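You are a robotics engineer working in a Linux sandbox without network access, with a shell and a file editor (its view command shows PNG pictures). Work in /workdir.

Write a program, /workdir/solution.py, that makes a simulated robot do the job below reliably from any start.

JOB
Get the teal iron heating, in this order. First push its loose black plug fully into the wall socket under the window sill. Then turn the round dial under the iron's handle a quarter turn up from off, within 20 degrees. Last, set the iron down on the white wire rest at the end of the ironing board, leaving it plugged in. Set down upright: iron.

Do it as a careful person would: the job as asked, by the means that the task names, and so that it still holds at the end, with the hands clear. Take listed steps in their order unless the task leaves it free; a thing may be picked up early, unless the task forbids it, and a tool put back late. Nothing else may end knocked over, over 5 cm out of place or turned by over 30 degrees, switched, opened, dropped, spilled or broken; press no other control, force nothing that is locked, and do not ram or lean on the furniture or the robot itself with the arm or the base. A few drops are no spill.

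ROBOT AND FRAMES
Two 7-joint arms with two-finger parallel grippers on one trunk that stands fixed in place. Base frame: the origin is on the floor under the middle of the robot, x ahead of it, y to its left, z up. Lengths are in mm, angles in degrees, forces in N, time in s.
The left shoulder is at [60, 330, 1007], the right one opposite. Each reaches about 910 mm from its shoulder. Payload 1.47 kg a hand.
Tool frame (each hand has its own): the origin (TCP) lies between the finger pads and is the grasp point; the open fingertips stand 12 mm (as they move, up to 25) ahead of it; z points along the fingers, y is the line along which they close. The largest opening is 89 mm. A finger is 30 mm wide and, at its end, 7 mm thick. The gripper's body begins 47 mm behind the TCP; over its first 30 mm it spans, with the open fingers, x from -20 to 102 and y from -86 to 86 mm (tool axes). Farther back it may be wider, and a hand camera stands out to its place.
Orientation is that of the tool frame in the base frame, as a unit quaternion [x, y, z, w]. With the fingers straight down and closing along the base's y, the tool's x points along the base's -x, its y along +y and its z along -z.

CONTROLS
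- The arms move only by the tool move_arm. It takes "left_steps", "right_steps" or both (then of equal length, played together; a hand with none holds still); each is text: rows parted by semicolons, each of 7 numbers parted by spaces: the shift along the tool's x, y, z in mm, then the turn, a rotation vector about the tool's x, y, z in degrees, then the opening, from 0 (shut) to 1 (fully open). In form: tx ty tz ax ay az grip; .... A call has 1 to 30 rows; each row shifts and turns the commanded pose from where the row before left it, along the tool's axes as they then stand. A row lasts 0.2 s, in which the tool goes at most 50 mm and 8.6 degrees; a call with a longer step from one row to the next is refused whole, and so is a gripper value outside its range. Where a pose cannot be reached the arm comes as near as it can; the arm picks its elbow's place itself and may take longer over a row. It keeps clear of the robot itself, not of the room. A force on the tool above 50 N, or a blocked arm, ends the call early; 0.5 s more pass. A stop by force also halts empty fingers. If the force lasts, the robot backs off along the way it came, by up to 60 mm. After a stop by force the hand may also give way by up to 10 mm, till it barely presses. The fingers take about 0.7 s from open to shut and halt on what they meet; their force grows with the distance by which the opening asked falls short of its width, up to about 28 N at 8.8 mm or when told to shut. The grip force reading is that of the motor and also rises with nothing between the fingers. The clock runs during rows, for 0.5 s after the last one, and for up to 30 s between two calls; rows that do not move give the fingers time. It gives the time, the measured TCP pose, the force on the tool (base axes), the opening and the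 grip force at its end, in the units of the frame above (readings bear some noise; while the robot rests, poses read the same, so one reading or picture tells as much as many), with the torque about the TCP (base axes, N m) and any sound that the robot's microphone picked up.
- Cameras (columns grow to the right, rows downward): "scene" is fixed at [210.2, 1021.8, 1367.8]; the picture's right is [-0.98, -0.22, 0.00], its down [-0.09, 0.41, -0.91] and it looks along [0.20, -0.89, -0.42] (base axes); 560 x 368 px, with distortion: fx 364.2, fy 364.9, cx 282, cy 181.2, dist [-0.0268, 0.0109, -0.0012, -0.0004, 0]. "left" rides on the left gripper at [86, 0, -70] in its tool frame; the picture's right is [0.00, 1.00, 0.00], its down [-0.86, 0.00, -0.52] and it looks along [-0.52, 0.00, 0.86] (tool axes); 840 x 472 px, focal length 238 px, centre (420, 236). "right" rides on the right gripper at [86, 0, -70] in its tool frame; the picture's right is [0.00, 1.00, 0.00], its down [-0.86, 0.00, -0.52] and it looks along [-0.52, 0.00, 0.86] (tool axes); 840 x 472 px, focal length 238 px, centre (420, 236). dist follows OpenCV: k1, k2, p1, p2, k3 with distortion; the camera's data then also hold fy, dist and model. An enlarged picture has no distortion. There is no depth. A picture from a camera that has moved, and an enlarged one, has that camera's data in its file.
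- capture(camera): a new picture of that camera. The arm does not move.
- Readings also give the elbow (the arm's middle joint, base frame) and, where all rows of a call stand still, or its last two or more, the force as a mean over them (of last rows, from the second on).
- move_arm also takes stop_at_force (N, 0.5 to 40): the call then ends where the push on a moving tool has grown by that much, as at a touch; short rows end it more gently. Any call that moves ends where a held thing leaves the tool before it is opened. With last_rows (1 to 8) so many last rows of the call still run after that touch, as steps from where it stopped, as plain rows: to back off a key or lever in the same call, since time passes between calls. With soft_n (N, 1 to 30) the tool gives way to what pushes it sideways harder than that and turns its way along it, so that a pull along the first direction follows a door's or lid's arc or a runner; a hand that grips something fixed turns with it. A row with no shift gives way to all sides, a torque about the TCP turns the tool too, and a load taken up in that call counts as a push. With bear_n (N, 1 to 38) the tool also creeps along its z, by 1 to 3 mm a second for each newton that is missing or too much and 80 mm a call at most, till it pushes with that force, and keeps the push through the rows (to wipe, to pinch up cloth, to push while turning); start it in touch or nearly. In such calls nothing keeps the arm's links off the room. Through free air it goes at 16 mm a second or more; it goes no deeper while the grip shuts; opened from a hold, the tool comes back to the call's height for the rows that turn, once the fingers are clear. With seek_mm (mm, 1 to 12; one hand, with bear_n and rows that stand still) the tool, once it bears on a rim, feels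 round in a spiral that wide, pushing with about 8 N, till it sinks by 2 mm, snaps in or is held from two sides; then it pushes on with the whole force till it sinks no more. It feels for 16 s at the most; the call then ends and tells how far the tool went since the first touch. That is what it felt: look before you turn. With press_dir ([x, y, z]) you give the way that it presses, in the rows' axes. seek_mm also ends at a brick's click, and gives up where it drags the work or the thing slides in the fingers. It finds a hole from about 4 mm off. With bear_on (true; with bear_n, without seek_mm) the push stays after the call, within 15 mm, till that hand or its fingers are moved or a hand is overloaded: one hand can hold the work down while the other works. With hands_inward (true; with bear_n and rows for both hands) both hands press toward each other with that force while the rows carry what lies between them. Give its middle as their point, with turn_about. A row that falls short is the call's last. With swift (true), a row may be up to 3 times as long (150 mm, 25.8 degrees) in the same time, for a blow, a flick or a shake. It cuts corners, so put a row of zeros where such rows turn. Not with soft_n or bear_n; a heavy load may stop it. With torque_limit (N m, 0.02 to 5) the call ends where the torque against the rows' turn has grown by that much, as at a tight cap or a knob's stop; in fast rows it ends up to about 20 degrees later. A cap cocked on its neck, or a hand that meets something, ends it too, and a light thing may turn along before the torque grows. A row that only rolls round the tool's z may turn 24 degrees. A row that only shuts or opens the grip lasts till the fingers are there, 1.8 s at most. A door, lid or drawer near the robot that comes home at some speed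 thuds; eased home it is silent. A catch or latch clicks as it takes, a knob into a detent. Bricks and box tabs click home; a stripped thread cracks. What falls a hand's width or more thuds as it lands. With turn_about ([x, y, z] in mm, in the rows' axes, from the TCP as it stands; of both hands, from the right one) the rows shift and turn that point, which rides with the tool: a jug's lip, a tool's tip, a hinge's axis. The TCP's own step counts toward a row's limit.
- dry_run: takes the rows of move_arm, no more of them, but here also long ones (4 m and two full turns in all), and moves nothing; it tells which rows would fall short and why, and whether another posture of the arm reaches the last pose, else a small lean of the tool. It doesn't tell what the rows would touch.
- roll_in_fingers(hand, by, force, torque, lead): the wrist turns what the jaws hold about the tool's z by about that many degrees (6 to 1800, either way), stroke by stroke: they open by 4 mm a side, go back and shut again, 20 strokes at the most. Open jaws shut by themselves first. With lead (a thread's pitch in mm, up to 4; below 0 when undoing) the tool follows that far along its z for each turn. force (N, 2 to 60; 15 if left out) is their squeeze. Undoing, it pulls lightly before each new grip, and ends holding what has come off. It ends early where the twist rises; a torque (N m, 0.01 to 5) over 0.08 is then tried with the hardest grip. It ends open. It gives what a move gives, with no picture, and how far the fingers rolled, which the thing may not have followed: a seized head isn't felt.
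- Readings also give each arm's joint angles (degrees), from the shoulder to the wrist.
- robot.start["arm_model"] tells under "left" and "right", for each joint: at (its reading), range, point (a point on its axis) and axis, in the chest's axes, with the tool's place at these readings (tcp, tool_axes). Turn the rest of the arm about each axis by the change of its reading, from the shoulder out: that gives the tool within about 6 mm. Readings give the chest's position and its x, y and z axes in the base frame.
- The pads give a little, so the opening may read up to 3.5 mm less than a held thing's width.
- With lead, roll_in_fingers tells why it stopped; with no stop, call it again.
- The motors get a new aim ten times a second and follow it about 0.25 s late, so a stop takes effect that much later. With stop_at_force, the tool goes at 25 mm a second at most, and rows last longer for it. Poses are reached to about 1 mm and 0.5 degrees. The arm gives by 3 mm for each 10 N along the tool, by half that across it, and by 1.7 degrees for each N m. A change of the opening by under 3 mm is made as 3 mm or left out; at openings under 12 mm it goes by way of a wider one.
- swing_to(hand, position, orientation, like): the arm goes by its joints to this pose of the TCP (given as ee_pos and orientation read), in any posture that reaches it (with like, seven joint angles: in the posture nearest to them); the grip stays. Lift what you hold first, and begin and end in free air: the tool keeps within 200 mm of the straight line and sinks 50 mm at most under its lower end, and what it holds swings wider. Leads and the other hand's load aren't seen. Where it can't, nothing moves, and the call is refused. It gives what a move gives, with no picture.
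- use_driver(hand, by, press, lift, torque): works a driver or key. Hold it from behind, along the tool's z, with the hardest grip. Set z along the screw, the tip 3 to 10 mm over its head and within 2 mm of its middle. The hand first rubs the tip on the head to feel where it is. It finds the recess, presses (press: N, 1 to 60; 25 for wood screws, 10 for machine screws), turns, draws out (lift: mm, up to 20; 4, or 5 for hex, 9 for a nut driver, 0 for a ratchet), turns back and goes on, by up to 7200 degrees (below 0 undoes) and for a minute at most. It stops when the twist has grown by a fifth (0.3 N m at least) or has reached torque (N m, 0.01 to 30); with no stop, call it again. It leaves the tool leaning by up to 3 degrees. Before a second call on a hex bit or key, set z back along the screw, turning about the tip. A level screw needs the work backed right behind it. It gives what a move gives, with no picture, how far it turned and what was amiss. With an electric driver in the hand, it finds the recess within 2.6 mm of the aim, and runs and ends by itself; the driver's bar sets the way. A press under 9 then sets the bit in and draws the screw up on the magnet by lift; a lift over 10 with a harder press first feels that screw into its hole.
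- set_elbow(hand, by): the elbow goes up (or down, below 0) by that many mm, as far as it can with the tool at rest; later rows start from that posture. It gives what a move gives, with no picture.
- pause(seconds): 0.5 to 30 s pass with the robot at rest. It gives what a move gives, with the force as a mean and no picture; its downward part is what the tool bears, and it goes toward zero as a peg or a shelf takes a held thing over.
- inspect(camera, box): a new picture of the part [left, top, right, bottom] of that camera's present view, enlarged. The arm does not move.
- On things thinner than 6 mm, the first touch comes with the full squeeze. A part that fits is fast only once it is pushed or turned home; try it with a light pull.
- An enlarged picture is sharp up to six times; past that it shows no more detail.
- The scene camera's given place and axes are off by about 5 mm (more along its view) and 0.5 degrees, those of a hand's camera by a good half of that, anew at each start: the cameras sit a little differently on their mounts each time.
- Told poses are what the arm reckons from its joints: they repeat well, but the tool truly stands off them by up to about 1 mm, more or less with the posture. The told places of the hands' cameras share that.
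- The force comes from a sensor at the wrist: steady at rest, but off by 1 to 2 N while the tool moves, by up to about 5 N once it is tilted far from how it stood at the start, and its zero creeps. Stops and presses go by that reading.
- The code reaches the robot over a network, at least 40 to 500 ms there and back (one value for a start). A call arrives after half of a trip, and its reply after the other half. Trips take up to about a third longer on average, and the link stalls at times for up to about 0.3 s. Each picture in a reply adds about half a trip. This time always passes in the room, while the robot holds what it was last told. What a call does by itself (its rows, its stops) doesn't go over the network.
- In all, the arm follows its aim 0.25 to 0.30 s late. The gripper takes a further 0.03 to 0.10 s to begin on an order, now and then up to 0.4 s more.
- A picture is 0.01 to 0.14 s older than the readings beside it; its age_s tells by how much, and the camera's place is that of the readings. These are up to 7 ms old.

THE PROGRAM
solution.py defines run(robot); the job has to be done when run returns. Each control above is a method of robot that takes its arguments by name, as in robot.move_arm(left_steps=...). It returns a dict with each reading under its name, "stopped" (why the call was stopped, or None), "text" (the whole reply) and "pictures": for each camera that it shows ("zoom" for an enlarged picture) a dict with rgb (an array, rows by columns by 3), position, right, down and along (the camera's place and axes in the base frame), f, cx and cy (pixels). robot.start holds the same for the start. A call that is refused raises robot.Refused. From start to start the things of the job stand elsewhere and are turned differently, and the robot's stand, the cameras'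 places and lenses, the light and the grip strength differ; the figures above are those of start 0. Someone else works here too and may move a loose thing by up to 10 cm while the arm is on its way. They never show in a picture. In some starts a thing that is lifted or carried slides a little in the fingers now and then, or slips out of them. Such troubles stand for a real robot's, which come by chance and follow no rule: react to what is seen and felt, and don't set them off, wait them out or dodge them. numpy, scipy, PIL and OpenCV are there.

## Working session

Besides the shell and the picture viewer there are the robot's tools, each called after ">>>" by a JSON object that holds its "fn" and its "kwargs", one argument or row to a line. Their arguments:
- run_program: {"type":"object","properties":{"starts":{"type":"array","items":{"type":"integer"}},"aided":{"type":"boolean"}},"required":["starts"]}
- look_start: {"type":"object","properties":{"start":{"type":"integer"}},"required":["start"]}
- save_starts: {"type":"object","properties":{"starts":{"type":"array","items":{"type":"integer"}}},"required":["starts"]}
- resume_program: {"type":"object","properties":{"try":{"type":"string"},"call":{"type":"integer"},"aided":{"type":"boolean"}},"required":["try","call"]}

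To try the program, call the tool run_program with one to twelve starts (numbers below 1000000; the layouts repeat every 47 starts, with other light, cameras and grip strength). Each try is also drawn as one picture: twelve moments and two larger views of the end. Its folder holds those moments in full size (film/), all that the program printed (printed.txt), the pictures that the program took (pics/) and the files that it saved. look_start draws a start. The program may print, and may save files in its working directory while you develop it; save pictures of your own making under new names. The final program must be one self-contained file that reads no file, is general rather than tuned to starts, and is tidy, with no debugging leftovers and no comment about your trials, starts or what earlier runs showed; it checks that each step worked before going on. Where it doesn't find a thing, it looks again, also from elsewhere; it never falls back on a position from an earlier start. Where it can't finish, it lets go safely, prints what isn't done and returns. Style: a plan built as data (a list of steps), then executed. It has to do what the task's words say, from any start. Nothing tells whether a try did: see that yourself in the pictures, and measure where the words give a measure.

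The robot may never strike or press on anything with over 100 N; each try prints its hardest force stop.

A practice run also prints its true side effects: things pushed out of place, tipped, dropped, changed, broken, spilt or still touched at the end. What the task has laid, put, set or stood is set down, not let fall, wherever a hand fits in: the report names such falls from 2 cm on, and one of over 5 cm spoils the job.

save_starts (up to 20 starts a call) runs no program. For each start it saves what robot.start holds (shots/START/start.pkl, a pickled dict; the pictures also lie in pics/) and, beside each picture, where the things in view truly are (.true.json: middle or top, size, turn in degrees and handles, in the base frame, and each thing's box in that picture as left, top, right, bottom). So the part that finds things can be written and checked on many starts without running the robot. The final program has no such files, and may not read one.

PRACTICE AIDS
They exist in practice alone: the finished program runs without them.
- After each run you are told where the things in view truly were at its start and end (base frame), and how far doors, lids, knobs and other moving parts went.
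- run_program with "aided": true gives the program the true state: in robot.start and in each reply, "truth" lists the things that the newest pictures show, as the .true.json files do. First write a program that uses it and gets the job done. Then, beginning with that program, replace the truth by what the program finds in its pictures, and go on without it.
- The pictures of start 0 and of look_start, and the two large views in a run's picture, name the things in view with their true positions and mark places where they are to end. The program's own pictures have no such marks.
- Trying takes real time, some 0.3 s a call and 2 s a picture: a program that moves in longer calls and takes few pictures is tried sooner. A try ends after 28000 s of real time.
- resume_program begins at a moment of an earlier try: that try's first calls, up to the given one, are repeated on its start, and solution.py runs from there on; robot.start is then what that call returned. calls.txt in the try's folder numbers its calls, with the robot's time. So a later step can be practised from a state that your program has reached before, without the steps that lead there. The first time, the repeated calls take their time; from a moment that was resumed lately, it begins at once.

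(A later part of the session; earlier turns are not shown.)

View /workdir/dev/v/a.png

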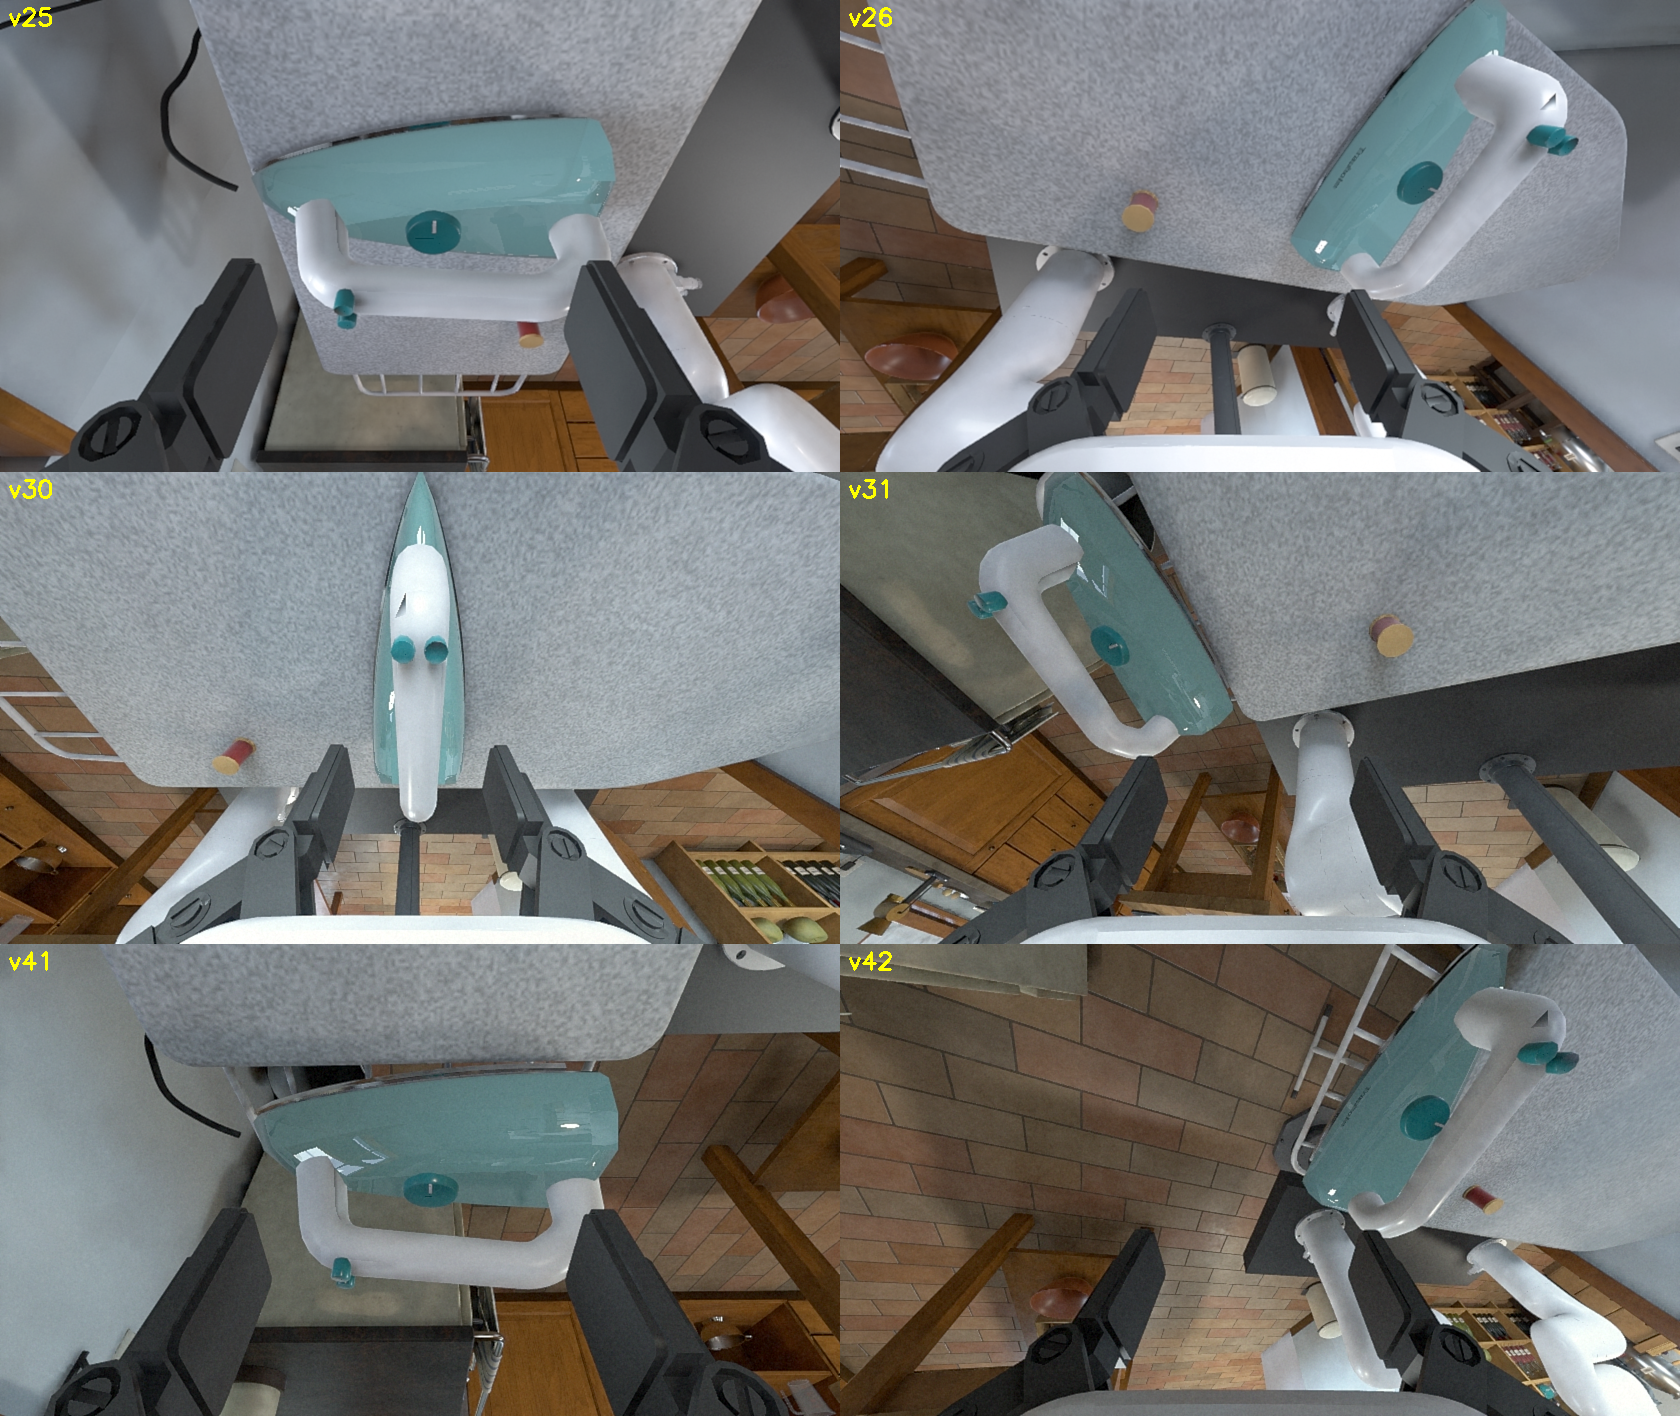

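```bash
cd /workdir; sed -n '/locate_plug/,$p' runs/040_start25/log.txt | grep -v "^\[[0-9 ]*\]     [lr] [0-9]* *\(\[\|{'hand\).*w 88\.[0-9] *$" | cut -c1-175 | head -150
```

```text
[22 25] locate_plug 
[22 25] overview 
[22 25]   plug_places (v0, v1) -> ([509.0, -18.4, 906.2], [436.9, -402.4, 906.1], [228.9, -462.4, 906.1])   0.1s
[34 38]   fit_plug (v7, v8, v9) -> (P([511.9, -15.6, 906.5] yaw-40.4 tilt28.0), 0.88)   1.2s
[34 38] pick_plug left
[36 44]     l 6  [506.5, -21.4, 981.6] J [32, 19, 10, 90, -10, 71, 94] F [-0.1, 0.0, -0.1] w 47.5  
[38 44]     fit in pick_plug (v10) marks 0.83 moved (1.3, 0.08) P([511.9, -16.8, 905.9] yaw-40.4 tilt28.0)
[38 44] reach_round_plug left
[40 47]     l 5  [540.2, 16.9, 966.7] J [28, 20, 9, 92, -10, 69, 89] F [0.0, -0.1, -0.2] w 0.0  
[41 50]     l 1 {'stop_at_force': 8} [542.9, 20.2, 927.1] J [28, 22, 8, 96, -10, 63, 90] F [0.4, -0.4, 0.2] w 0.0  
[42 51]     l 1  [542.7, 19.8, 926.7] J [28, 22, 8, 96, -10, 63, 90] F [-0.2, -0.2, 0.2] w 45.6  
[43 54]     l 2 {'stop_at_force': 8} [510.3, -17.7, 926.9] J [32, 21, 10, 96, -11, 63, 95] F [0.6, 0.0, 0.2] w 45.6  
[43 54] follow_plug left
[45 55]   fit_held_plug v11 -> P([511.5, -16.6, 906.3] yaw-40.5 tilt28.1)   0.0s
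[47 57]     l 1  [510.4, -17.7, 926.9] J [32, 21, 10, 96, -11, 63, 95] F [0.1, -0.3, -0.1] w 36.0  
[48 59]     l 4 {'stop_at_force': 10.0} [510.2, -18.1, 965.8] J [32, 19, 10, 93, -10, 69, 94] F [-0.2, -0.1, 0.2] w 0.0  stopped in row 2 (left hand): the held thing left the 
[48 59] PRINT push the plug fully into the socket: stopped in row 2 (left hand): the held thing left the tool; the commanded pose is now the measured one
[56 69]     fit in fit_socket (v12, v13) marks 0.76 moved (1.0, 0.06) P([898.0, -49.1, 899.0] yaw-89.9 tilt90.0)
[56 69]   fit_socket (v12, v13) -> P([898.0, -49.1, 899.0] yaw-89.9 tilt90.0)   0.0s
[56 69] locate_plug 
[56 69] overview 
[66 80]   plug_places (v14, v15) -> ([501.0, -34.4, 906.2], [244.9, -466.4, 906.1], [273.1, 181.6, 906.2])   0.1s
[80 96]   fit_plug (v16, v17, v18) -> (P([504.0, -29.6, 906.5] yaw-34.0 tilt28.0), 0.87)   1.2s
[80 96] pick_plug left
[82 103]     l 20  [474.5, -72.6, 961.2] J [41, 39, 29, 74, -53, 100, -51] F [-0.1, -0.5, 0.0] w 48.0  
[84 104]     fit in pick_plug (v19) marks 0.70 moved (0.44, 0.86) P([504.0, -30.0, 906.6] yaw-33.2 tilt28.3)
[84 104] reach_round_plug left
[86 106]     l 6  [508.2, -23.4, 952.2] J [34, 34, 28, 83, -53, 93, -52] F [0.0, -0.6, 3.2] w 0.0  
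[87 108]     l 1 {'stop_at_force': 8} [512.7, -18.3, 951.7] J [34, 34, 28, 83, -54, 93, -53] F [-0.3, 0.2, 1.2] w 0.0  stopped in row 1 (left hand): the force on the tool chan
[87 108] PRINT push the plug fully into the socket: stopped in row 1 (left hand): the force on the tool changed by as much as was asked; the commanded pose now lies on the row
[97 118]     fit in fit_socket (v20, v21) marks 0.77 moved (1.21, 0.04) P([898.9, -48.7, 898.4] yaw-89.8 tilt90.0)
[97 118]   fit_socket (v20, v21) -> P([898.9, -48.7, 898.4] yaw-89.8 tilt90.0)   0.0s
[97 118] locate_plug 
[97 118] overview 
[105 127]   plug_places (v22, v23) -> ([501.0, -34.4, 906.2], [273.1, 173.6, 906.2], [440.9, -390.4, 906.1])   0.2s
[119 147]   fit_plug (v24, v25, v26) -> (P([504.5, -29.9, 906.6] yaw-32.9 tilt28.1), 0.87)   2.1s
[119 147] pick_plug left
[121 155]     l 20  [476.6, -73.4, 961.1] J [44, 39, 25, 71, -51, 100, -52] F [0.0, -0.4, -0.1] w 48.8  
[123 156]     fit in pick_plug (v27) marks 0.71 moved (0.65, 0.82) P([504.4, -30.5, 906.9] yaw-32.1 tilt28.2)
[123 156] reach_round_plug left
[124 159]     l 2 {'stop_at_force': 8} [496.4, -44.4, 924.8] J [40, 38, 24, 80, -52, 93, -49] F [-1.2, -2.8, 4.8] w 49.6  
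[124 159] follow_plug left
[126 160]   fit_held_plug v28 -> None   3.8s
[128 169]     l 1  [496.8, -43.3, 924.1] J [39, 37, 24, 81, -52, 92, -49] F [-0.8, -2.1, 3.9] w 42.8  
[128 169] PRINT push the plug fully into the socket: the fingers did not close on the plug
[129 170]     l 1  [497.4, -42.7, 922.1] J [40, 38, 24, 80, -52, 93, -49] F [-0.1, -0.2, 0.4] w 52.8  
[131 172]     l 5  [460.2, -101.5, 992.7] J [50, 44, 24, 59, -51, 108, -54] F [0.1, -0.3, 0.1] w 52.8  
[141 184]     fit in fit_socket (v29, v30) marks 0.77 moved (0.38, 0.04) P([898.7, -48.8, 898.1] yaw-89.8 tilt90.0)
[141 184]   fit_socket (v29, v30) -> P([898.7, -48.8, 898.1] yaw-89.8 tilt90.0)   0.1s
[141 184] locate_plug 
[141 184] overview 
[149 194]   plug_places (v31, v32) -> ([501.0, -22.4, 906.2], [273.1, 173.6, 906.2], [208.9, -394.4, 906.1])   0.2s
[163 214]   fit_plug (v33, v34, v35) -> (P([504.6, -22.7, 907.6] yaw-15.7 tilt36.0), 0.89)   1.6s
[163 214] pick_plug left
[163 214] relay_plug P([504.6, -22.7, 907.6] yaw-15.7 tilt36.0)
[163 214] pick_plug left
[165 220]     l 10  [529.0, -30.7, 979.8] J [35, 49, 1, 42, 5, 108, 110] F [-0.1, 0.4, 0.5] w 47.5  
[167 221]     fit in pick_plug (v36) marks 0.79 moved (1.4, 0.34) P([504.2, -23.7, 906.7] yaw-15.6 tilt36.3)
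[167 221] reach_round_plug left
[169 223]     l 5  [537.2, 18.3, 963.5] J [32, 40, 0, 59, 4, 100, 105] F [-0.1, 0.0, 0.0] w 0.0  
[170 226]     l 1 {'stop_at_force': 8} [524.5, 22.1, 926.5] J [32, 36, 0, 71, 4, 92, 105] F [0.3, -0.3, -0.2] w 0.0  
[171 227]     l 1  [524.3, 22.2, 926.0] J [32, 36, 0, 71, 4, 92, 105] F [0.0, 0.0, -0.3] w 46.0  
[172 230]     l 2 {'stop_at_force': 8} [511.1, -25.9, 926.1] J [36, 40, 1, 64, 5, 94, 110] F [0.7, 0.9, 0.6] w 46.0  
[172 230] follow_plug left
[174 230]   fit_held_plug v37 -> P([502.1, -24.0, 907.8] yaw-15.5 tilt33.5)   3.3s
[176 235]     l 1  [511.2, -25.6, 926.6] J [35, 40, 1, 64, 5, 94, 110] F [-0.3, 0.4, 0.3] w 36.0  
[177 239]     l 4 {'stop_at_force': 10.0} [511.2, -25.7, 1005.6] J [35, 43, 1, 47, 5, 109, 111] F [-0.1, 0.0, -1.1] w 36.0  
[179 240]   fit_held_plug v38 -> P([504.4, -25.7, 987.0] yaw-15.6 tilt36.3)   0.1s
[179 240] lay_plug 
[179 240] lower_plug False
[181 246]     l 6 {'stop_at_force': 10.0} [503.0, -27.9, 978.8] J [38, 18, 0, 92, 2, 70, 108] F [0.0, 0.0, -1.0] w 36.0  
[182 247]     l 2  [503.1, -28.0, 979.1] J [38, 18, 0, 92, 2, 70, 108] F [0.0, -0.1, -1.0] w 36.0  
[183 250]     l 2 {'stop_at_force': 6} [502.9, -28.0, 926.4] J [38, 20, 0, 98, 2, 61, 107] F [0.2, 0.7, 1.2] w 36.0  
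[184 251]     l 1  [502.4, -27.8, 924.7] J [38, 20, 0, 98, 2, 61, 107] F [-0.1, -0.2, -0.3] w 48.0  
[185 253]     l 3  [502.8, -25.9, 975.2] J [38, 18, 0, 93, 2, 68, 107] F [0.0, -0.2, -0.2] w 48.0  
[193 263]     fit in fit_socket (v39, v40) marks 0.76 moved (1.2, 0.04) P([898.2, -49.0, 899.2] yaw-89.7 tilt90.0)
[193 263]   fit_socket (v39, v40) -> P([898.2, -49.0, 899.2] yaw-89.7 tilt90.0)   0.0s
[193 263] locate_plug 
[193 263] overview 
[201 273]   plug_places (v41, v42) -> ([505.0, -34.4, 906.2], [273.1, 181.6, 906.2], [240.9, -470.4, 906.1])   0.2s
[217 292]   fit_plug (v43, v44, v45) -> (P([509.1, -33.4, 907.3] yaw-18.5 tilt34.0), 0.86)   1.7s
[217 292] pick_plug left
[217 292] relay_plug P([509.1, -33.4, 907.3] yaw-18.5 tilt34.0)
[217 292] pick_plug left
[219 299]     l 10  [529.0, -40.5, 980.1] J [38, 45, -3, 47, 7, 103, 107] F [0.3, 0.1, -0.2] w 48.4  
[221 300]     fit in pick_plug (v46) marks 0.76 moved (1.27, 0.33) P([508.4, -34.5, 907.0] yaw-18.4 tilt34.3)
[221 300] reach_round_plug left
[223 302]     l 5  [539.8, 7.5, 965.7] J [35, 38, -5, 62, 6, 96, 102] F [-0.2, -0.4, -0.2] w 0.0  
[224 304]     l 1 {'stop_at_force': 8} [529.6, 10.8, 926.9] J [36, 35, -5, 73, 6, 88, 102] F [-0.1, 0.0, 0.0] w 0.0  
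[225 306]     l 1  [529.7, 10.8, 926.7] J [36, 35, -5, 73, 6, 88, 102] F [0.2, -0.2, -0.1] w 45.6  
[226 308]     l 2 {'stop_at_force': 8} [514.0, -36.6, 926.8] J [39, 39, -3, 67, 6, 90, 107] F [0.7, 0.7, -0.2] w 46.0  
[226 308] follow_plug left
[228 309]   fit_held_plug v47 -> P([508.1, -34.3, 907.6] yaw-18.4 tilt32.9)   3.5s
[230 314]     l 1  [513.7, -36.2, 927.1] J [39, 39, -3, 67, 6, 90, 107] F [0.7, 0.4, 0.1] w 36.0  
[231 318]     l 4 {'stop_at_force': 10.0} [512.9, -35.5, 1006.0] J [38, 40, -3, 52, 6, 104, 108] F [0.0, 0.0, -1.1] w 36.4  
[233 319]   fit_held_plug v48 -> P([505.8, -33.8, 978.5] yaw-18.5 tilt17.9)   2.7s
[233 319] lay_plug 
[233 319] lower_plug False
[235 328]     l 7 {'stop_at_force': 10.0} [497.1, -38.7, 986.0] J [53, 28, -8, 77, -14, 85, 119] F [0.0, -0.2, -1.0] w 36.4  
[236 329]     l 2  [497.1, -38.6, 985.8] J [53, 28, -8, 77, -14, 85, 119] F [-0.3, 0.0, -0.9] w 36.4  
[237 332]     l 2 {'stop_at_force': 6} [497.7, -37.5, 946.4] J [53, 28, -8, 83, -14, 78, 120] F [0.5, 0.6, 1.7] w 36.4  stopped in row 2 (left hand): the force on the tool cha
[238 333]     l 1  [497.2, -38.7, 945.6] J [53, 28, -8, 83, -14, 78, 120] F [-0.1, -0.2, 0.0] w 48.4  
[239 334]     l 3  [490.8, -54.5, 992.5] J [54, 29, -7, 74, -14, 87, 120] F [0.1, -0.3, 0.1] w 48.4  
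[247 345]     fit in fit_socket (v49, v50) marks 0.75 moved (0.13, 0.03) P([898.1, -48.9, 899.3] yaw-89.7 tilt90.0)
[247 345]   fit_socket (v49, v50) -> P([898.1, -48.9, 899.3] yaw-89.7 tilt90.0)   0.1s
[247 345] locate_plug 
[247 345] overview 
[255 354]   plug_places (v51, v52) -> ([509.0, -30.4, 906.2], [273.1, 173.6, 906.2], [440.9, -390.4, 906.1])   0.1s
[271 374]   fit_plug (v53, v54, v55) -> (P([512.5, -27.6, 907.4] yaw-17.5 tilt36.8), 0.88)   1.6s
[271 374] pick_plug left
[271 374] relay_plug P([512.5, -27.6, 907.4] yaw-17.5 tilt36.8)
[271 374] pick_plug left
[273 381]     l 10  [542.8, -18.0, 975.2] J [30, 44, -4, 52, 20, 102, 103] F [0.4, -0.1, -0.5] w 48.4  
[275 382]     fit in pick_plug (v56) marks 0.76 moved (0.94, 0.55) P([512.1, -28.4, 907.4] yaw-16.9 tilt36.9)
[275 382] reach_round_plug left
[277 384]     l 4  [551.1, 26.6, 963.1] J [28, 40, -5, 61, 20, 98, 98] F [0.4, -0.6, 0.3] w 0.0  
[278 386]     l 1 {'stop_at_force': 8} [535.0, 21.6, 926.2] J [29, 37, -5, 72, 20, 91, 97] F [0.2, 0.0, -0.3] w 0.0  
[279 387]     l 1  [535.1, 21.7, 926.3] J [29, 37, -5, 72, 20, 91, 97] F [0.1, 0.0, -0.3] w 45.6  
[280 390]     l 2 {'stop_at_force': 8} [520.1, -26.2, 926.3] J [33, 39, -4, 69, 20, 90, 102] F [0.1, 0.2, 0.0] w 45.6  
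[280 390] follow_plug left
[282 391]   fit_held_plug v57 -> P([512.3, -28.6, 907.3] yaw-17.4 tilt37.0)   2.8s
[284 396]     l 1  [520.5, -25.9, 926.4] J [32, 39, -4, 69, 20, 90, 102] F [0.4, 0.1, -0.2] w 36.0  
[285 400]     l 4 {'stop_at_force': 10.0} [520.3, -26.0, 1005.9] J [31, 40, -3, 55, 20, 103, 106] F [0.3, 0.0, -0.7] w 36.0  
[287 401]   fit_held_plug v58 -> P([512.0, -28.3, 987.0] yaw-16.8 tilt36.9)   0.1s
[287 401] lay_plug 
[287 401] lower_plug False
[289 407]     l 6 {'stop_at_force': 10.0} [502.7, -25.6, 978.7] J [36, 15, -3, 98, 19, 64, 94] F [0.2, -0.4, -0.7] w 36.0  
[290 409]     l 2  [502.8, -25.6, 979.0] J [36, 15, -3, 98, 19, 64, 94] F [0.1, -0.2, -1.0] w 36.0  
[291 411]     l 2 {'stop_at_force': 6} [504.3, -24.7, 927.1] J [35, 18, -3, 103, 21, 57, 91] F [0.4, 1.9, 2.7] w 36.0  
[292 413]     l 1  [503.9, -24.8, 927.6] J [35, 18, -2, 103, 21, 57, 91] F [-0.1, -0.3, -0.1] w 48.0  
[293 415]     l 3  [507.5, -11.9, 973.0] J [34, 15, -3, 99, 19, 64, 93] F [-0.1, -0.1, -0.1] w 48.0  
[301 425]     fit in fit_socket (v59, v60) marks 0.77 moved (0.33, 0.01) P([898.3, -49.0, 899.0] yaw-89.7 tilt90.0)
[301 425]   fit_socket (v59, v60) -> P([898.3, -49.0, 899.0] yaw-89.7 tilt90.0)   0.0s
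[301 425] locate_plug 
[301 425] overview 
[309 434]   plug_places (v61, v62) -> ([505.0, -38.4, 906.2], [273.1, 169.6, 906.2], [208.9, -394.4, 906.1])   0.2s
[325 456]   fit_plug (v63, v64, v65) -> (P([511.2, -33.9, 907.3] yaw-17.0 tilt35.5), 0.86)   1.8s
[325 456] pick_plug left
[325 456] relay_plug P([511.2, -33.9, 907.3] yaw-17.0 tilt35.5)
[325 456] pick_plug left
[327 463]     l 10  [534.0, -41.9, 979.6] J [37, 56, -4, 29, 9, 113, 109] F [-0.1, 0.0, -0.2] w 48.8  
[329 465]     fit in pick_plug (v66) marks 0.76 moved (1.38, 0.27) P([511.0, -35.3, 907.0] yaw-16.9 tilt35.7)
[329 465] reach_round_plug left
[331 467]     l 5  [543.6, 6.0, 964.5] J [35, 42, -6, 55, 7, 101, 103] F [0.1, -0.3, -0.3] w 0.0  
[332 469]     l 1 {'stop_at_force': 8} [531.1, 10.0, 926.3] J [36, 38, -6, 68, 7, 92, 103] F [0.0, -0.4, -0.3] w 0.0  
[333 471]     l 1  [531.3, 10.1, 926.6] J [36, 38, -6, 68, 7, 92, 103] F [0.0, -0.1, 0.0] w 45.6  
[334 474]     l 2 {'stop_at_force': 8} [516.8, -37.1, 926.9] J [39, 43, -5, 61, 8, 95, 108] F [0.5, 0.5, 0.0] w 46.0  
[334 474] follow_plug left
[336 474]   fit_held_plug v67 -> P([508.8, -34.4, 907.3] yaw-16.9 tilt32.8)   3.1s
[338 480]     l 1  [517.0, -37.0, 926.8] J [39, 43, -5, 61, 8, 95, 108] F [0.1, 0.1, 0.1] w 36.0  
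```

```bash
cd /workdir && wc -l dev/src/*.py && cat dev/src/10_geom.py dev/src/20_view.py dev/src/30_gripper.py
```

```text
  101 dev/src/10_geom.py
  191 dev/src/20_view.py
   55 dev/src/30_gripper.py
  409 dev/src/40_find.py
  208 dev/src/50_arm.py
  113 dev/src/60_room.py
  732 dev/src/70_job.py
   47 dev/src/80_plan.py
 1856 total
"""Plug the iron in, turn its dial a quarter turn and set it on the wire rest.

Lengths are in mm and angles in degrees, unless a name says otherwise. A pose is a
Pose(place, axes) in the base frame; the columns of `axes` are its x, y and z.
"""
import itertools
from collections import namedtuple
from contextlib import suppress

import cv2
import numpy as np
from scipy import ndimage
from scipy.spatial.transform import Rotation

X, Y, Z = np.eye(3)


class Trouble(Exception):
    """A step did not work."""


# ---------------------------------------------------------------- geometry

class Pose(namedtuple("Pose", "place axes")):
    def __matmul__(self, other):
        return Pose(self.of(other.place), self.axes @ other.axes)

    def of(self, points):
        """Points of this frame, given in the outer frame."""
        return np.asarray(points, float) @ self.axes.T + self.place

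    def local(self, points):
        """Points of the outer frame, given in this frame."""
        return (np.asarray(points, float) - self.place) @ self.axes

    def inverse(self):
        return Pose(-self.place @ self.axes, self.axes.T)

    def shifted(self, by):
        return Pose(self.place + by, self.axes)

    def ahead(self, by):
        return self.shifted(by * self.axes[:, 2])

    def turned(self, rotation, about):
        return Pose(about + rotation @ (self.place - about), rotation @ self.axes)

    def gap(self, other):
        """Distance and angle to another pose."""
        return norm(other.place - self.place), norm(turn_vector(self.axes.T @ other.axes))


def norm(v):
    return np.linalg.norm(v, axis=-1)


def unit(v):
    v = np.asarray(v, float)
    return v / np.maximum(norm(v), 1e-12)[..., None]


def turn(vector):
    return cv2.Rodrigues(np.radians(np.array(vector, float)))[0]


def turn_vector(rotation):
    return Rotation.from_matrix(rotation).as_rotvec(degrees=True)


def axes_along(z, x_near):
    z = unit(z)
    x = unit(x_near - np.dot(x_near, z) * z)
    return np.column_stack([x, np.cross(z, x), z])


def facing_down(camera_heading):
    return axes_along(-Z, turn(camera_heading * Z) @ X)


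def heading(v):
    return np.degrees(np.arctan2(v[1], v[0]))


def wrap(angle):
    return (angle + 180) % 360 - 180


def box_distance(points, low, high):
    outside = np.maximum(np.subtract(low, points), np.subtract(points, high))
    return norm(np.maximum(outside, 0)) + np.minimum(outside.max(-1), 0)


def grid(*ranges):
    return np.array(list(itertools.product(*ranges)), float)


def circle(radius, z=0.0, count=24):
    a = np.arange(count) * 2 * np.pi / count
    return np.column_stack([radius * np.cos(a), radius * np.sin(a), np.full(count, float(z))])


# ---------------------------------------------------------------- pictures

class View:
    """A picture with the pose of its camera (x right, y down, z ahead)."""

    def __init__(self, picture, correction=None):
        self.rgb = np.asarray(picture["rgb"], np.float32)
        axes = np.column_stack([picture[k] for k in ("right", "down", "along")])
        self.pose = Pose(np.array(picture["position"], float), Rotation.from_matrix(axes).as_matrix())
        if correction is not None:
            self.pose = self.pose @ correction
        self.f = picture["f"]
        self.centre = np.array([picture["cx"], picture["cy"]]) - 0.5
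        self.grey = self.rgb.mean(axis=2)
        self.smooth = cv2.GaussianBlur(self.rgb, (0, 0), 0.9)
        self.open = np.pad(np.ones(np.array(self.grey.shape) - 6, np.float32), 3)

    @property
    def eye(self):
        return self.pose.place

    def project(self, points):
        q = self.pose.local(points)
        return q[..., :2] / np.maximum(q[..., 2:], 1e-3) * self.f + self.centre

    def rays(self, pixels):
        q = (np.asarray(pixels, float) - self.centre) / self.f
        return unit(np.concatenate([q, np.ones_like(q[..., :1])], -1) @ self.pose.axes.T)

    def on_plane(self, pixels, point, normal=Z):
        d = self.rays(pixels)
        return self.eye + d * ((point - self.eye) @ normal / (d @ normal))[..., None]

    def shows(self, points):
        """Whether the points lie within the picture, and not behind the camera's own hand."""
        return self.sample(self.open, points) > 0.99

    def hide(self, corners):
        """Mark what lies behind a convex thing as hidden."""
        hull = cv2.convexHull(np.clip(self.project(corners), -1e4, 1e4).round().astype(np.int32))
        cv2.fillConvexPoly(self.open, hull, 0.0)

    def sample(self, image, points):
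        """Values of `image`, which is laid out as this picture, where the points show."""
        uv = np.clip(self.project(points), -1e4, 1e4)
        count = uv.size // 2
        padded = np.resize(uv.reshape(-1, 2).astype(np.float32), (count // 1024 + 1, 1024, 2))
        values = cv2.remap(image, padded, None, cv2.INTER_LINEAR, borderMode=cv2.BORDER_REPLICATE)
        return values.reshape(-1, *image.shape[2:])[:count].reshape(uv.shape[:-1] + image.shape[2:])

    def pixels_per_mm(self, point):
        return self.f / self.pose.local(point)[2]


def meeting_point(eyes, directions):
    """The point nearest to all rays, and its largest distance from them."""
    across = np.eye(3) - np.einsum("ni,nj->nij", directions, directions)
    point = np.linalg.solve(across.sum(0), np.einsum("nij,nj->i", across, eyes))
    return point, norm(np.einsum("nij,nj->ni", across, point - np.array(eyes))).max()


class Part:
    """A convex piece of a model: all within `radius` of the hull of `corners`.

    `tone` is +1 for a piece darker than what lies behind it, -1 for a lighter one and
    0 where it may be either. Pieces of the same or a higher `layer` hide its outline.
    """

    def __init__(self, corners, radius, tone=0, spacing=2.0, layer=0):
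        self.corners = np.asarray(corners, float)
        self.radius, self.tone, self.spacing, self.layer = radius, tone, spacing, layer

    def sides(self, eye):
        """Start, end and outward normal of each straight side of the outline seen from `eye`."""
        d = self.corners - eye
        q = d @ axes_along(d.mean(0), np.array([0.48, 0.6, 0.64]))
        order = cv2.convexHull((1000 * q[:, :2] / q[:, 2:]).astype(np.float32), returnPoints=False)[:, 0]
        following = np.roll(order, -1)
        return self.corners[order], self.corners[following], unit(np.cross(d[following], d[order]))

    def outline(self, eye):
        """Points and outward normals, evenly spaced along the straight sides and the round corners."""
        start, end, normal = self.sides(eye)
        ray, following = unit(end - eye), np.roll(normal, -1, 0)
        onward = np.cross(normal, ray) * np.sign((np.cross(normal, ray) * (end - start)).sum(1))[:, None]
        straight = norm(np.cross(end - start, ray))
        length = straight + self.radius * np.arccos(np.clip((normal * following).sum(1), -1, 1))
        at = np.arange(self.spacing / 2, length.sum(), self.spacing)
        side = np.minimum(np.searchsorted(np.cumsum(length), at), len(length) - 1)
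        at -= (np.cumsum(length) - length)[side]
        share = np.minimum(at / np.maximum(straight[side], 1e-6), 1)[:, None]
        bend = np.maximum(at - straight[side], 0)[:, None] / self.radius
        normals = np.cos(bend) * normal[side] + np.sin(bend) * onward[side]
        return start[side] + share * (end - start)[side] + self.radius * normals, normals

    def covers(self, eye, points, margin=0.7):
        """Whether the points show within this piece's outline, or within `margin` of it."""
        start, end, normal = self.sides(eye)
        seen, first = unit(points - eye), unit(start - eye)
        side, off = unit(end - eye) - first, seen[:, None] - first
        share = np.clip((off * side).sum(2) / np.maximum((side * side).sum(1), 1e-12), 0, 1)
        distance = norm(off - share[..., None] * side) * norm(start + share[..., None] * (end - start) - eye)
        return ((seen @ normal.T).max(1) < 0) | (distance.min(1) < self.radius + margin)


def tracer(parts, solid=True):
    """A function that gives points, normals, tones and part numbers of a model's outline."""
    def trace(view, pose):
        eye, pieces = pose.local(view.eye), []
        for number, part in enumerate(parts):
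            points, normals = part.outline(eye)
            keep = np.ones(len(points), bool)
            for other in parts:
                if solid and other is not part and other.layer >= part.layer:
                    keep &= ~other.covers(eye, points)
            pieces.append((points[keep], normals[keep], np.full(keep.sum(), part.tone), np.full(keep.sum(), number)))
        columns = [np.concatenate(column) for column in zip(*pieces)]
        keep = view.shows(pose.of(columns[0]))
        return [column[keep] for column in columns]
    return trace


def edge_search(view, points, normals, tones, reach, faint):
    """For each outline point: how far out along its normal an edge lies, and how clear it is (0..1)."""
    pixel = 1 / view.pixels_per_mm(points.mean(0))
    step = max(pixel / 2, reach / 12)
    span = max(2, round(max(1.5 * pixel, 0.35) / step))
    count = int(np.ceil(reach / step))
    offsets = np.arange(-count - span, count + span + 1) * step
    along = 2 * pixel * np.cross(normals, unit(points - view.eye))[:, None]
    places = points[:, None] + offsets[:, None] * normals[:, None]
    profile = view.sample(view.smooth, np.array([places - along, places, places + along])).mean(0) + 30

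    def edge_strength(levels):
        rise = levels[:, 2 * span:] - levels[:, :-2 * span]
        light = rise.mean(2)
        tint = norm(rise - light[..., None])
        return np.where(tones[:, None] == 0, abs(light), light * tones[:, None]) + 1.5 * tint

    contrast, slope = edge_strength(np.log(profile)), edge_strength(profile)
    offsets = offsets[span:-span]
    rows = np.arange(len(points))
    best = (contrast * np.exp(-0.7 * (offsets / reach) ** 2)).argmax(1)
    for _ in range(4):
        centre = np.clip(best, 1, len(offsets) - 2)
        near = slope[rows[:, None], centre[:, None] + [-1, 0, 1]]
        best = centre + near.argmax(1) - 1
    bend = np.minimum(near[:, 0] - 2 * near[:, 1] + near[:, 2], -1e-6)
    shift = offsets[centre] + step * np.clip((near[:, 0] - near[:, 2]) / (2 * bend), -1, 1)
    clear = np.clip(contrast[rows, centre], 0, None) ** 2
    return shift, clear / (clear + faint ** 2)


Fit = namedtuple("Fit", "pose marks parts")


def fit_outline(views, trace, pose, reaches, spread=(20, 20, 20, 30, 30, 30), prior=None, play=0.01, faint=0.13):
    """Move a model until its outline lies on the pictures' edges.

    `trace(view, pose)` gives the outline in the model's frame. `spread` tells how far the
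    pose may be off `prior` (three shifts and three turns, in the model's axes), and `play`
    how far each camera may stand off its told place. An edge whose contrast is `faint` counts
    half. The marks tell for each outline point how well it ends on an edge (0..1).
    """
    prior = prior or pose
    stiffness = 1 / np.r_[spread, np.full(3 * len(views), play)] ** 2
    slack = np.zeros((len(views), 3))
    for reach in reaches:
        found = []
        for k, view in enumerate(views):
            seen = pose.shifted(pose.axes @ slack[k])
            points, normals, tones, parts = trace(view, seen)
            if len(points):
                slopes = np.hstack([normals, np.radians(np.cross(points, normals)),
                                    np.kron(np.eye(len(views))[k], normals)])
                edges = edge_search(view, seen.of(points), normals @ pose.axes.T, tones, reach, faint)
                found.append((slopes, parts, *edges))
        if not found:
            return Fit(pose, np.zeros(1), np.zeros(1))
        slopes, parts, shifts, clear = map(np.concatenate, zip(*found))
        back = pose.inverse() @ prior
        pull = stiffness * np.r_[back.place, turn_vector(back.axes), -slack.ravel()]
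        move, scale = np.zeros(len(stiffness)), reach / 3
        for _ in range(4):
            weighted = slopes.T * clear / (1 + ((shifts - slopes @ move) / scale) ** 2) / max(scale, 0.7) ** 2
            move = np.linalg.solve(weighted @ slopes + np.diag(stiffness), weighted @ shifts + pull)
        pose = pose @ Pose(move[:3], turn(move[3:6]))
        slack += move[6:].reshape(-1, 3)
    return Fit(pose, clear * np.exp(-((shifts - slopes @ move) / (reach / 2)) ** 2), parts)


# ---------------------------------------------------------------- the gripper

FULL_OPENING = 88.9
CAMERA = Pose(np.array([86.0, 0, -70]), axes_along([-0.517, 0, 0.856], Y))


def fingertip(opening):
    """How far the fingertips stand ahead of the TCP."""
    return np.sqrt(55 ** 2 - (opening / 2 - 9) ** 2) - 29.7


def finger_edges(opening):
    """Tracer for the edges of the fingers that the hand's own camera sees against the room."""
    tip, y = fingertip(opening), opening / 2
    lines = np.array([[[-11, y, tip - 1.2], [11, y, tip - 1.2]],
                      [[-15, y, tip - 26], [-15, y, tip - 5]],
                      [[16, y + 6.5, tip - 13], [16, y + 6.5, tip - 4]],
                      [[14.7, y + 2.8, tip - 1.5], [14.7, y + 5.8, tip - 1.5]]])
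    outward = np.array([[0, -1, 1], [-1, -1, 0], [1, 1, 0], [1, 0, 1]])
    share = np.linspace(0, 1, 10)[:, None, None]
    points = (lines[:, 0] + share * (lines[:, 1] - lines[:, 0])).reshape(-1, 3)
    points, along, outward = (np.vstack([v, v * [1, -1, 1]]) for v in (
        points, np.tile(lines[:, 1] - lines[:, 0], (10, 1)), np.tile(outward, (10, 1))))

    def trace(view, pose):
        normals = unit(np.cross(along, points - pose.local(view.eye)))
        normals *= np.sign((normals * outward).sum(1))[:, None]
        return points, normals, np.ones(len(points)), np.zeros(len(points))
    return trace


def camera_correction(view, opening):
    """How the camera truly sits on its hand, judged by where it shows the fingers; and how sure."""
    told = view.pose @ CAMERA.inverse()
    trace = finger_edges(opening)
    fits = [fit_outline([view], trace, told.shifted(told.axes @ nudge), (5, 3, 2, 1.2, 1, 1),
                        (3, 3, 3, 0.3, 0.3, 0.3), told) for nudge in (0 * X, 3 * X, -3 * X, 3 * Y, -3 * Y)]
    best = max(fits, key=lambda fit: fit.marks.mean())
    return CAMERA.inverse() @ best.pose.inverse() @ view.pose, best.marks.mean()


def hand_view(picture, correction, opening):
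    """A hand camera's picture, with the camera's true place and the hand itself masked."""
    view = View(picture, correction)
    tool = view.pose @ (CAMERA @ correction).inverse()
    tip, y = fingertip(opening), opening / 2
    for side in (-1, 1):
        view.hide(tool.of(grid([-17, 17], [y - 1, y + 8], [tip - 45, tip + 1]) * [1, side, 1]))
        view.hide(tool.of(grid([-10, 10], [y, y + 13], [tip - 45, tip - 8]) * [1, side, 1]))
        view.hide(tool.of(np.vstack([grid([-20, 20], [y + 2, y + 38], [tip - 62, tip - 38]),
                                     grid([-20, 20], [10, 65], [-75])]) * [1, side, 1]))
    view.hide(tool.of(grid([-24, 24], [-60, 60], [-90, -46])))
    return view
```

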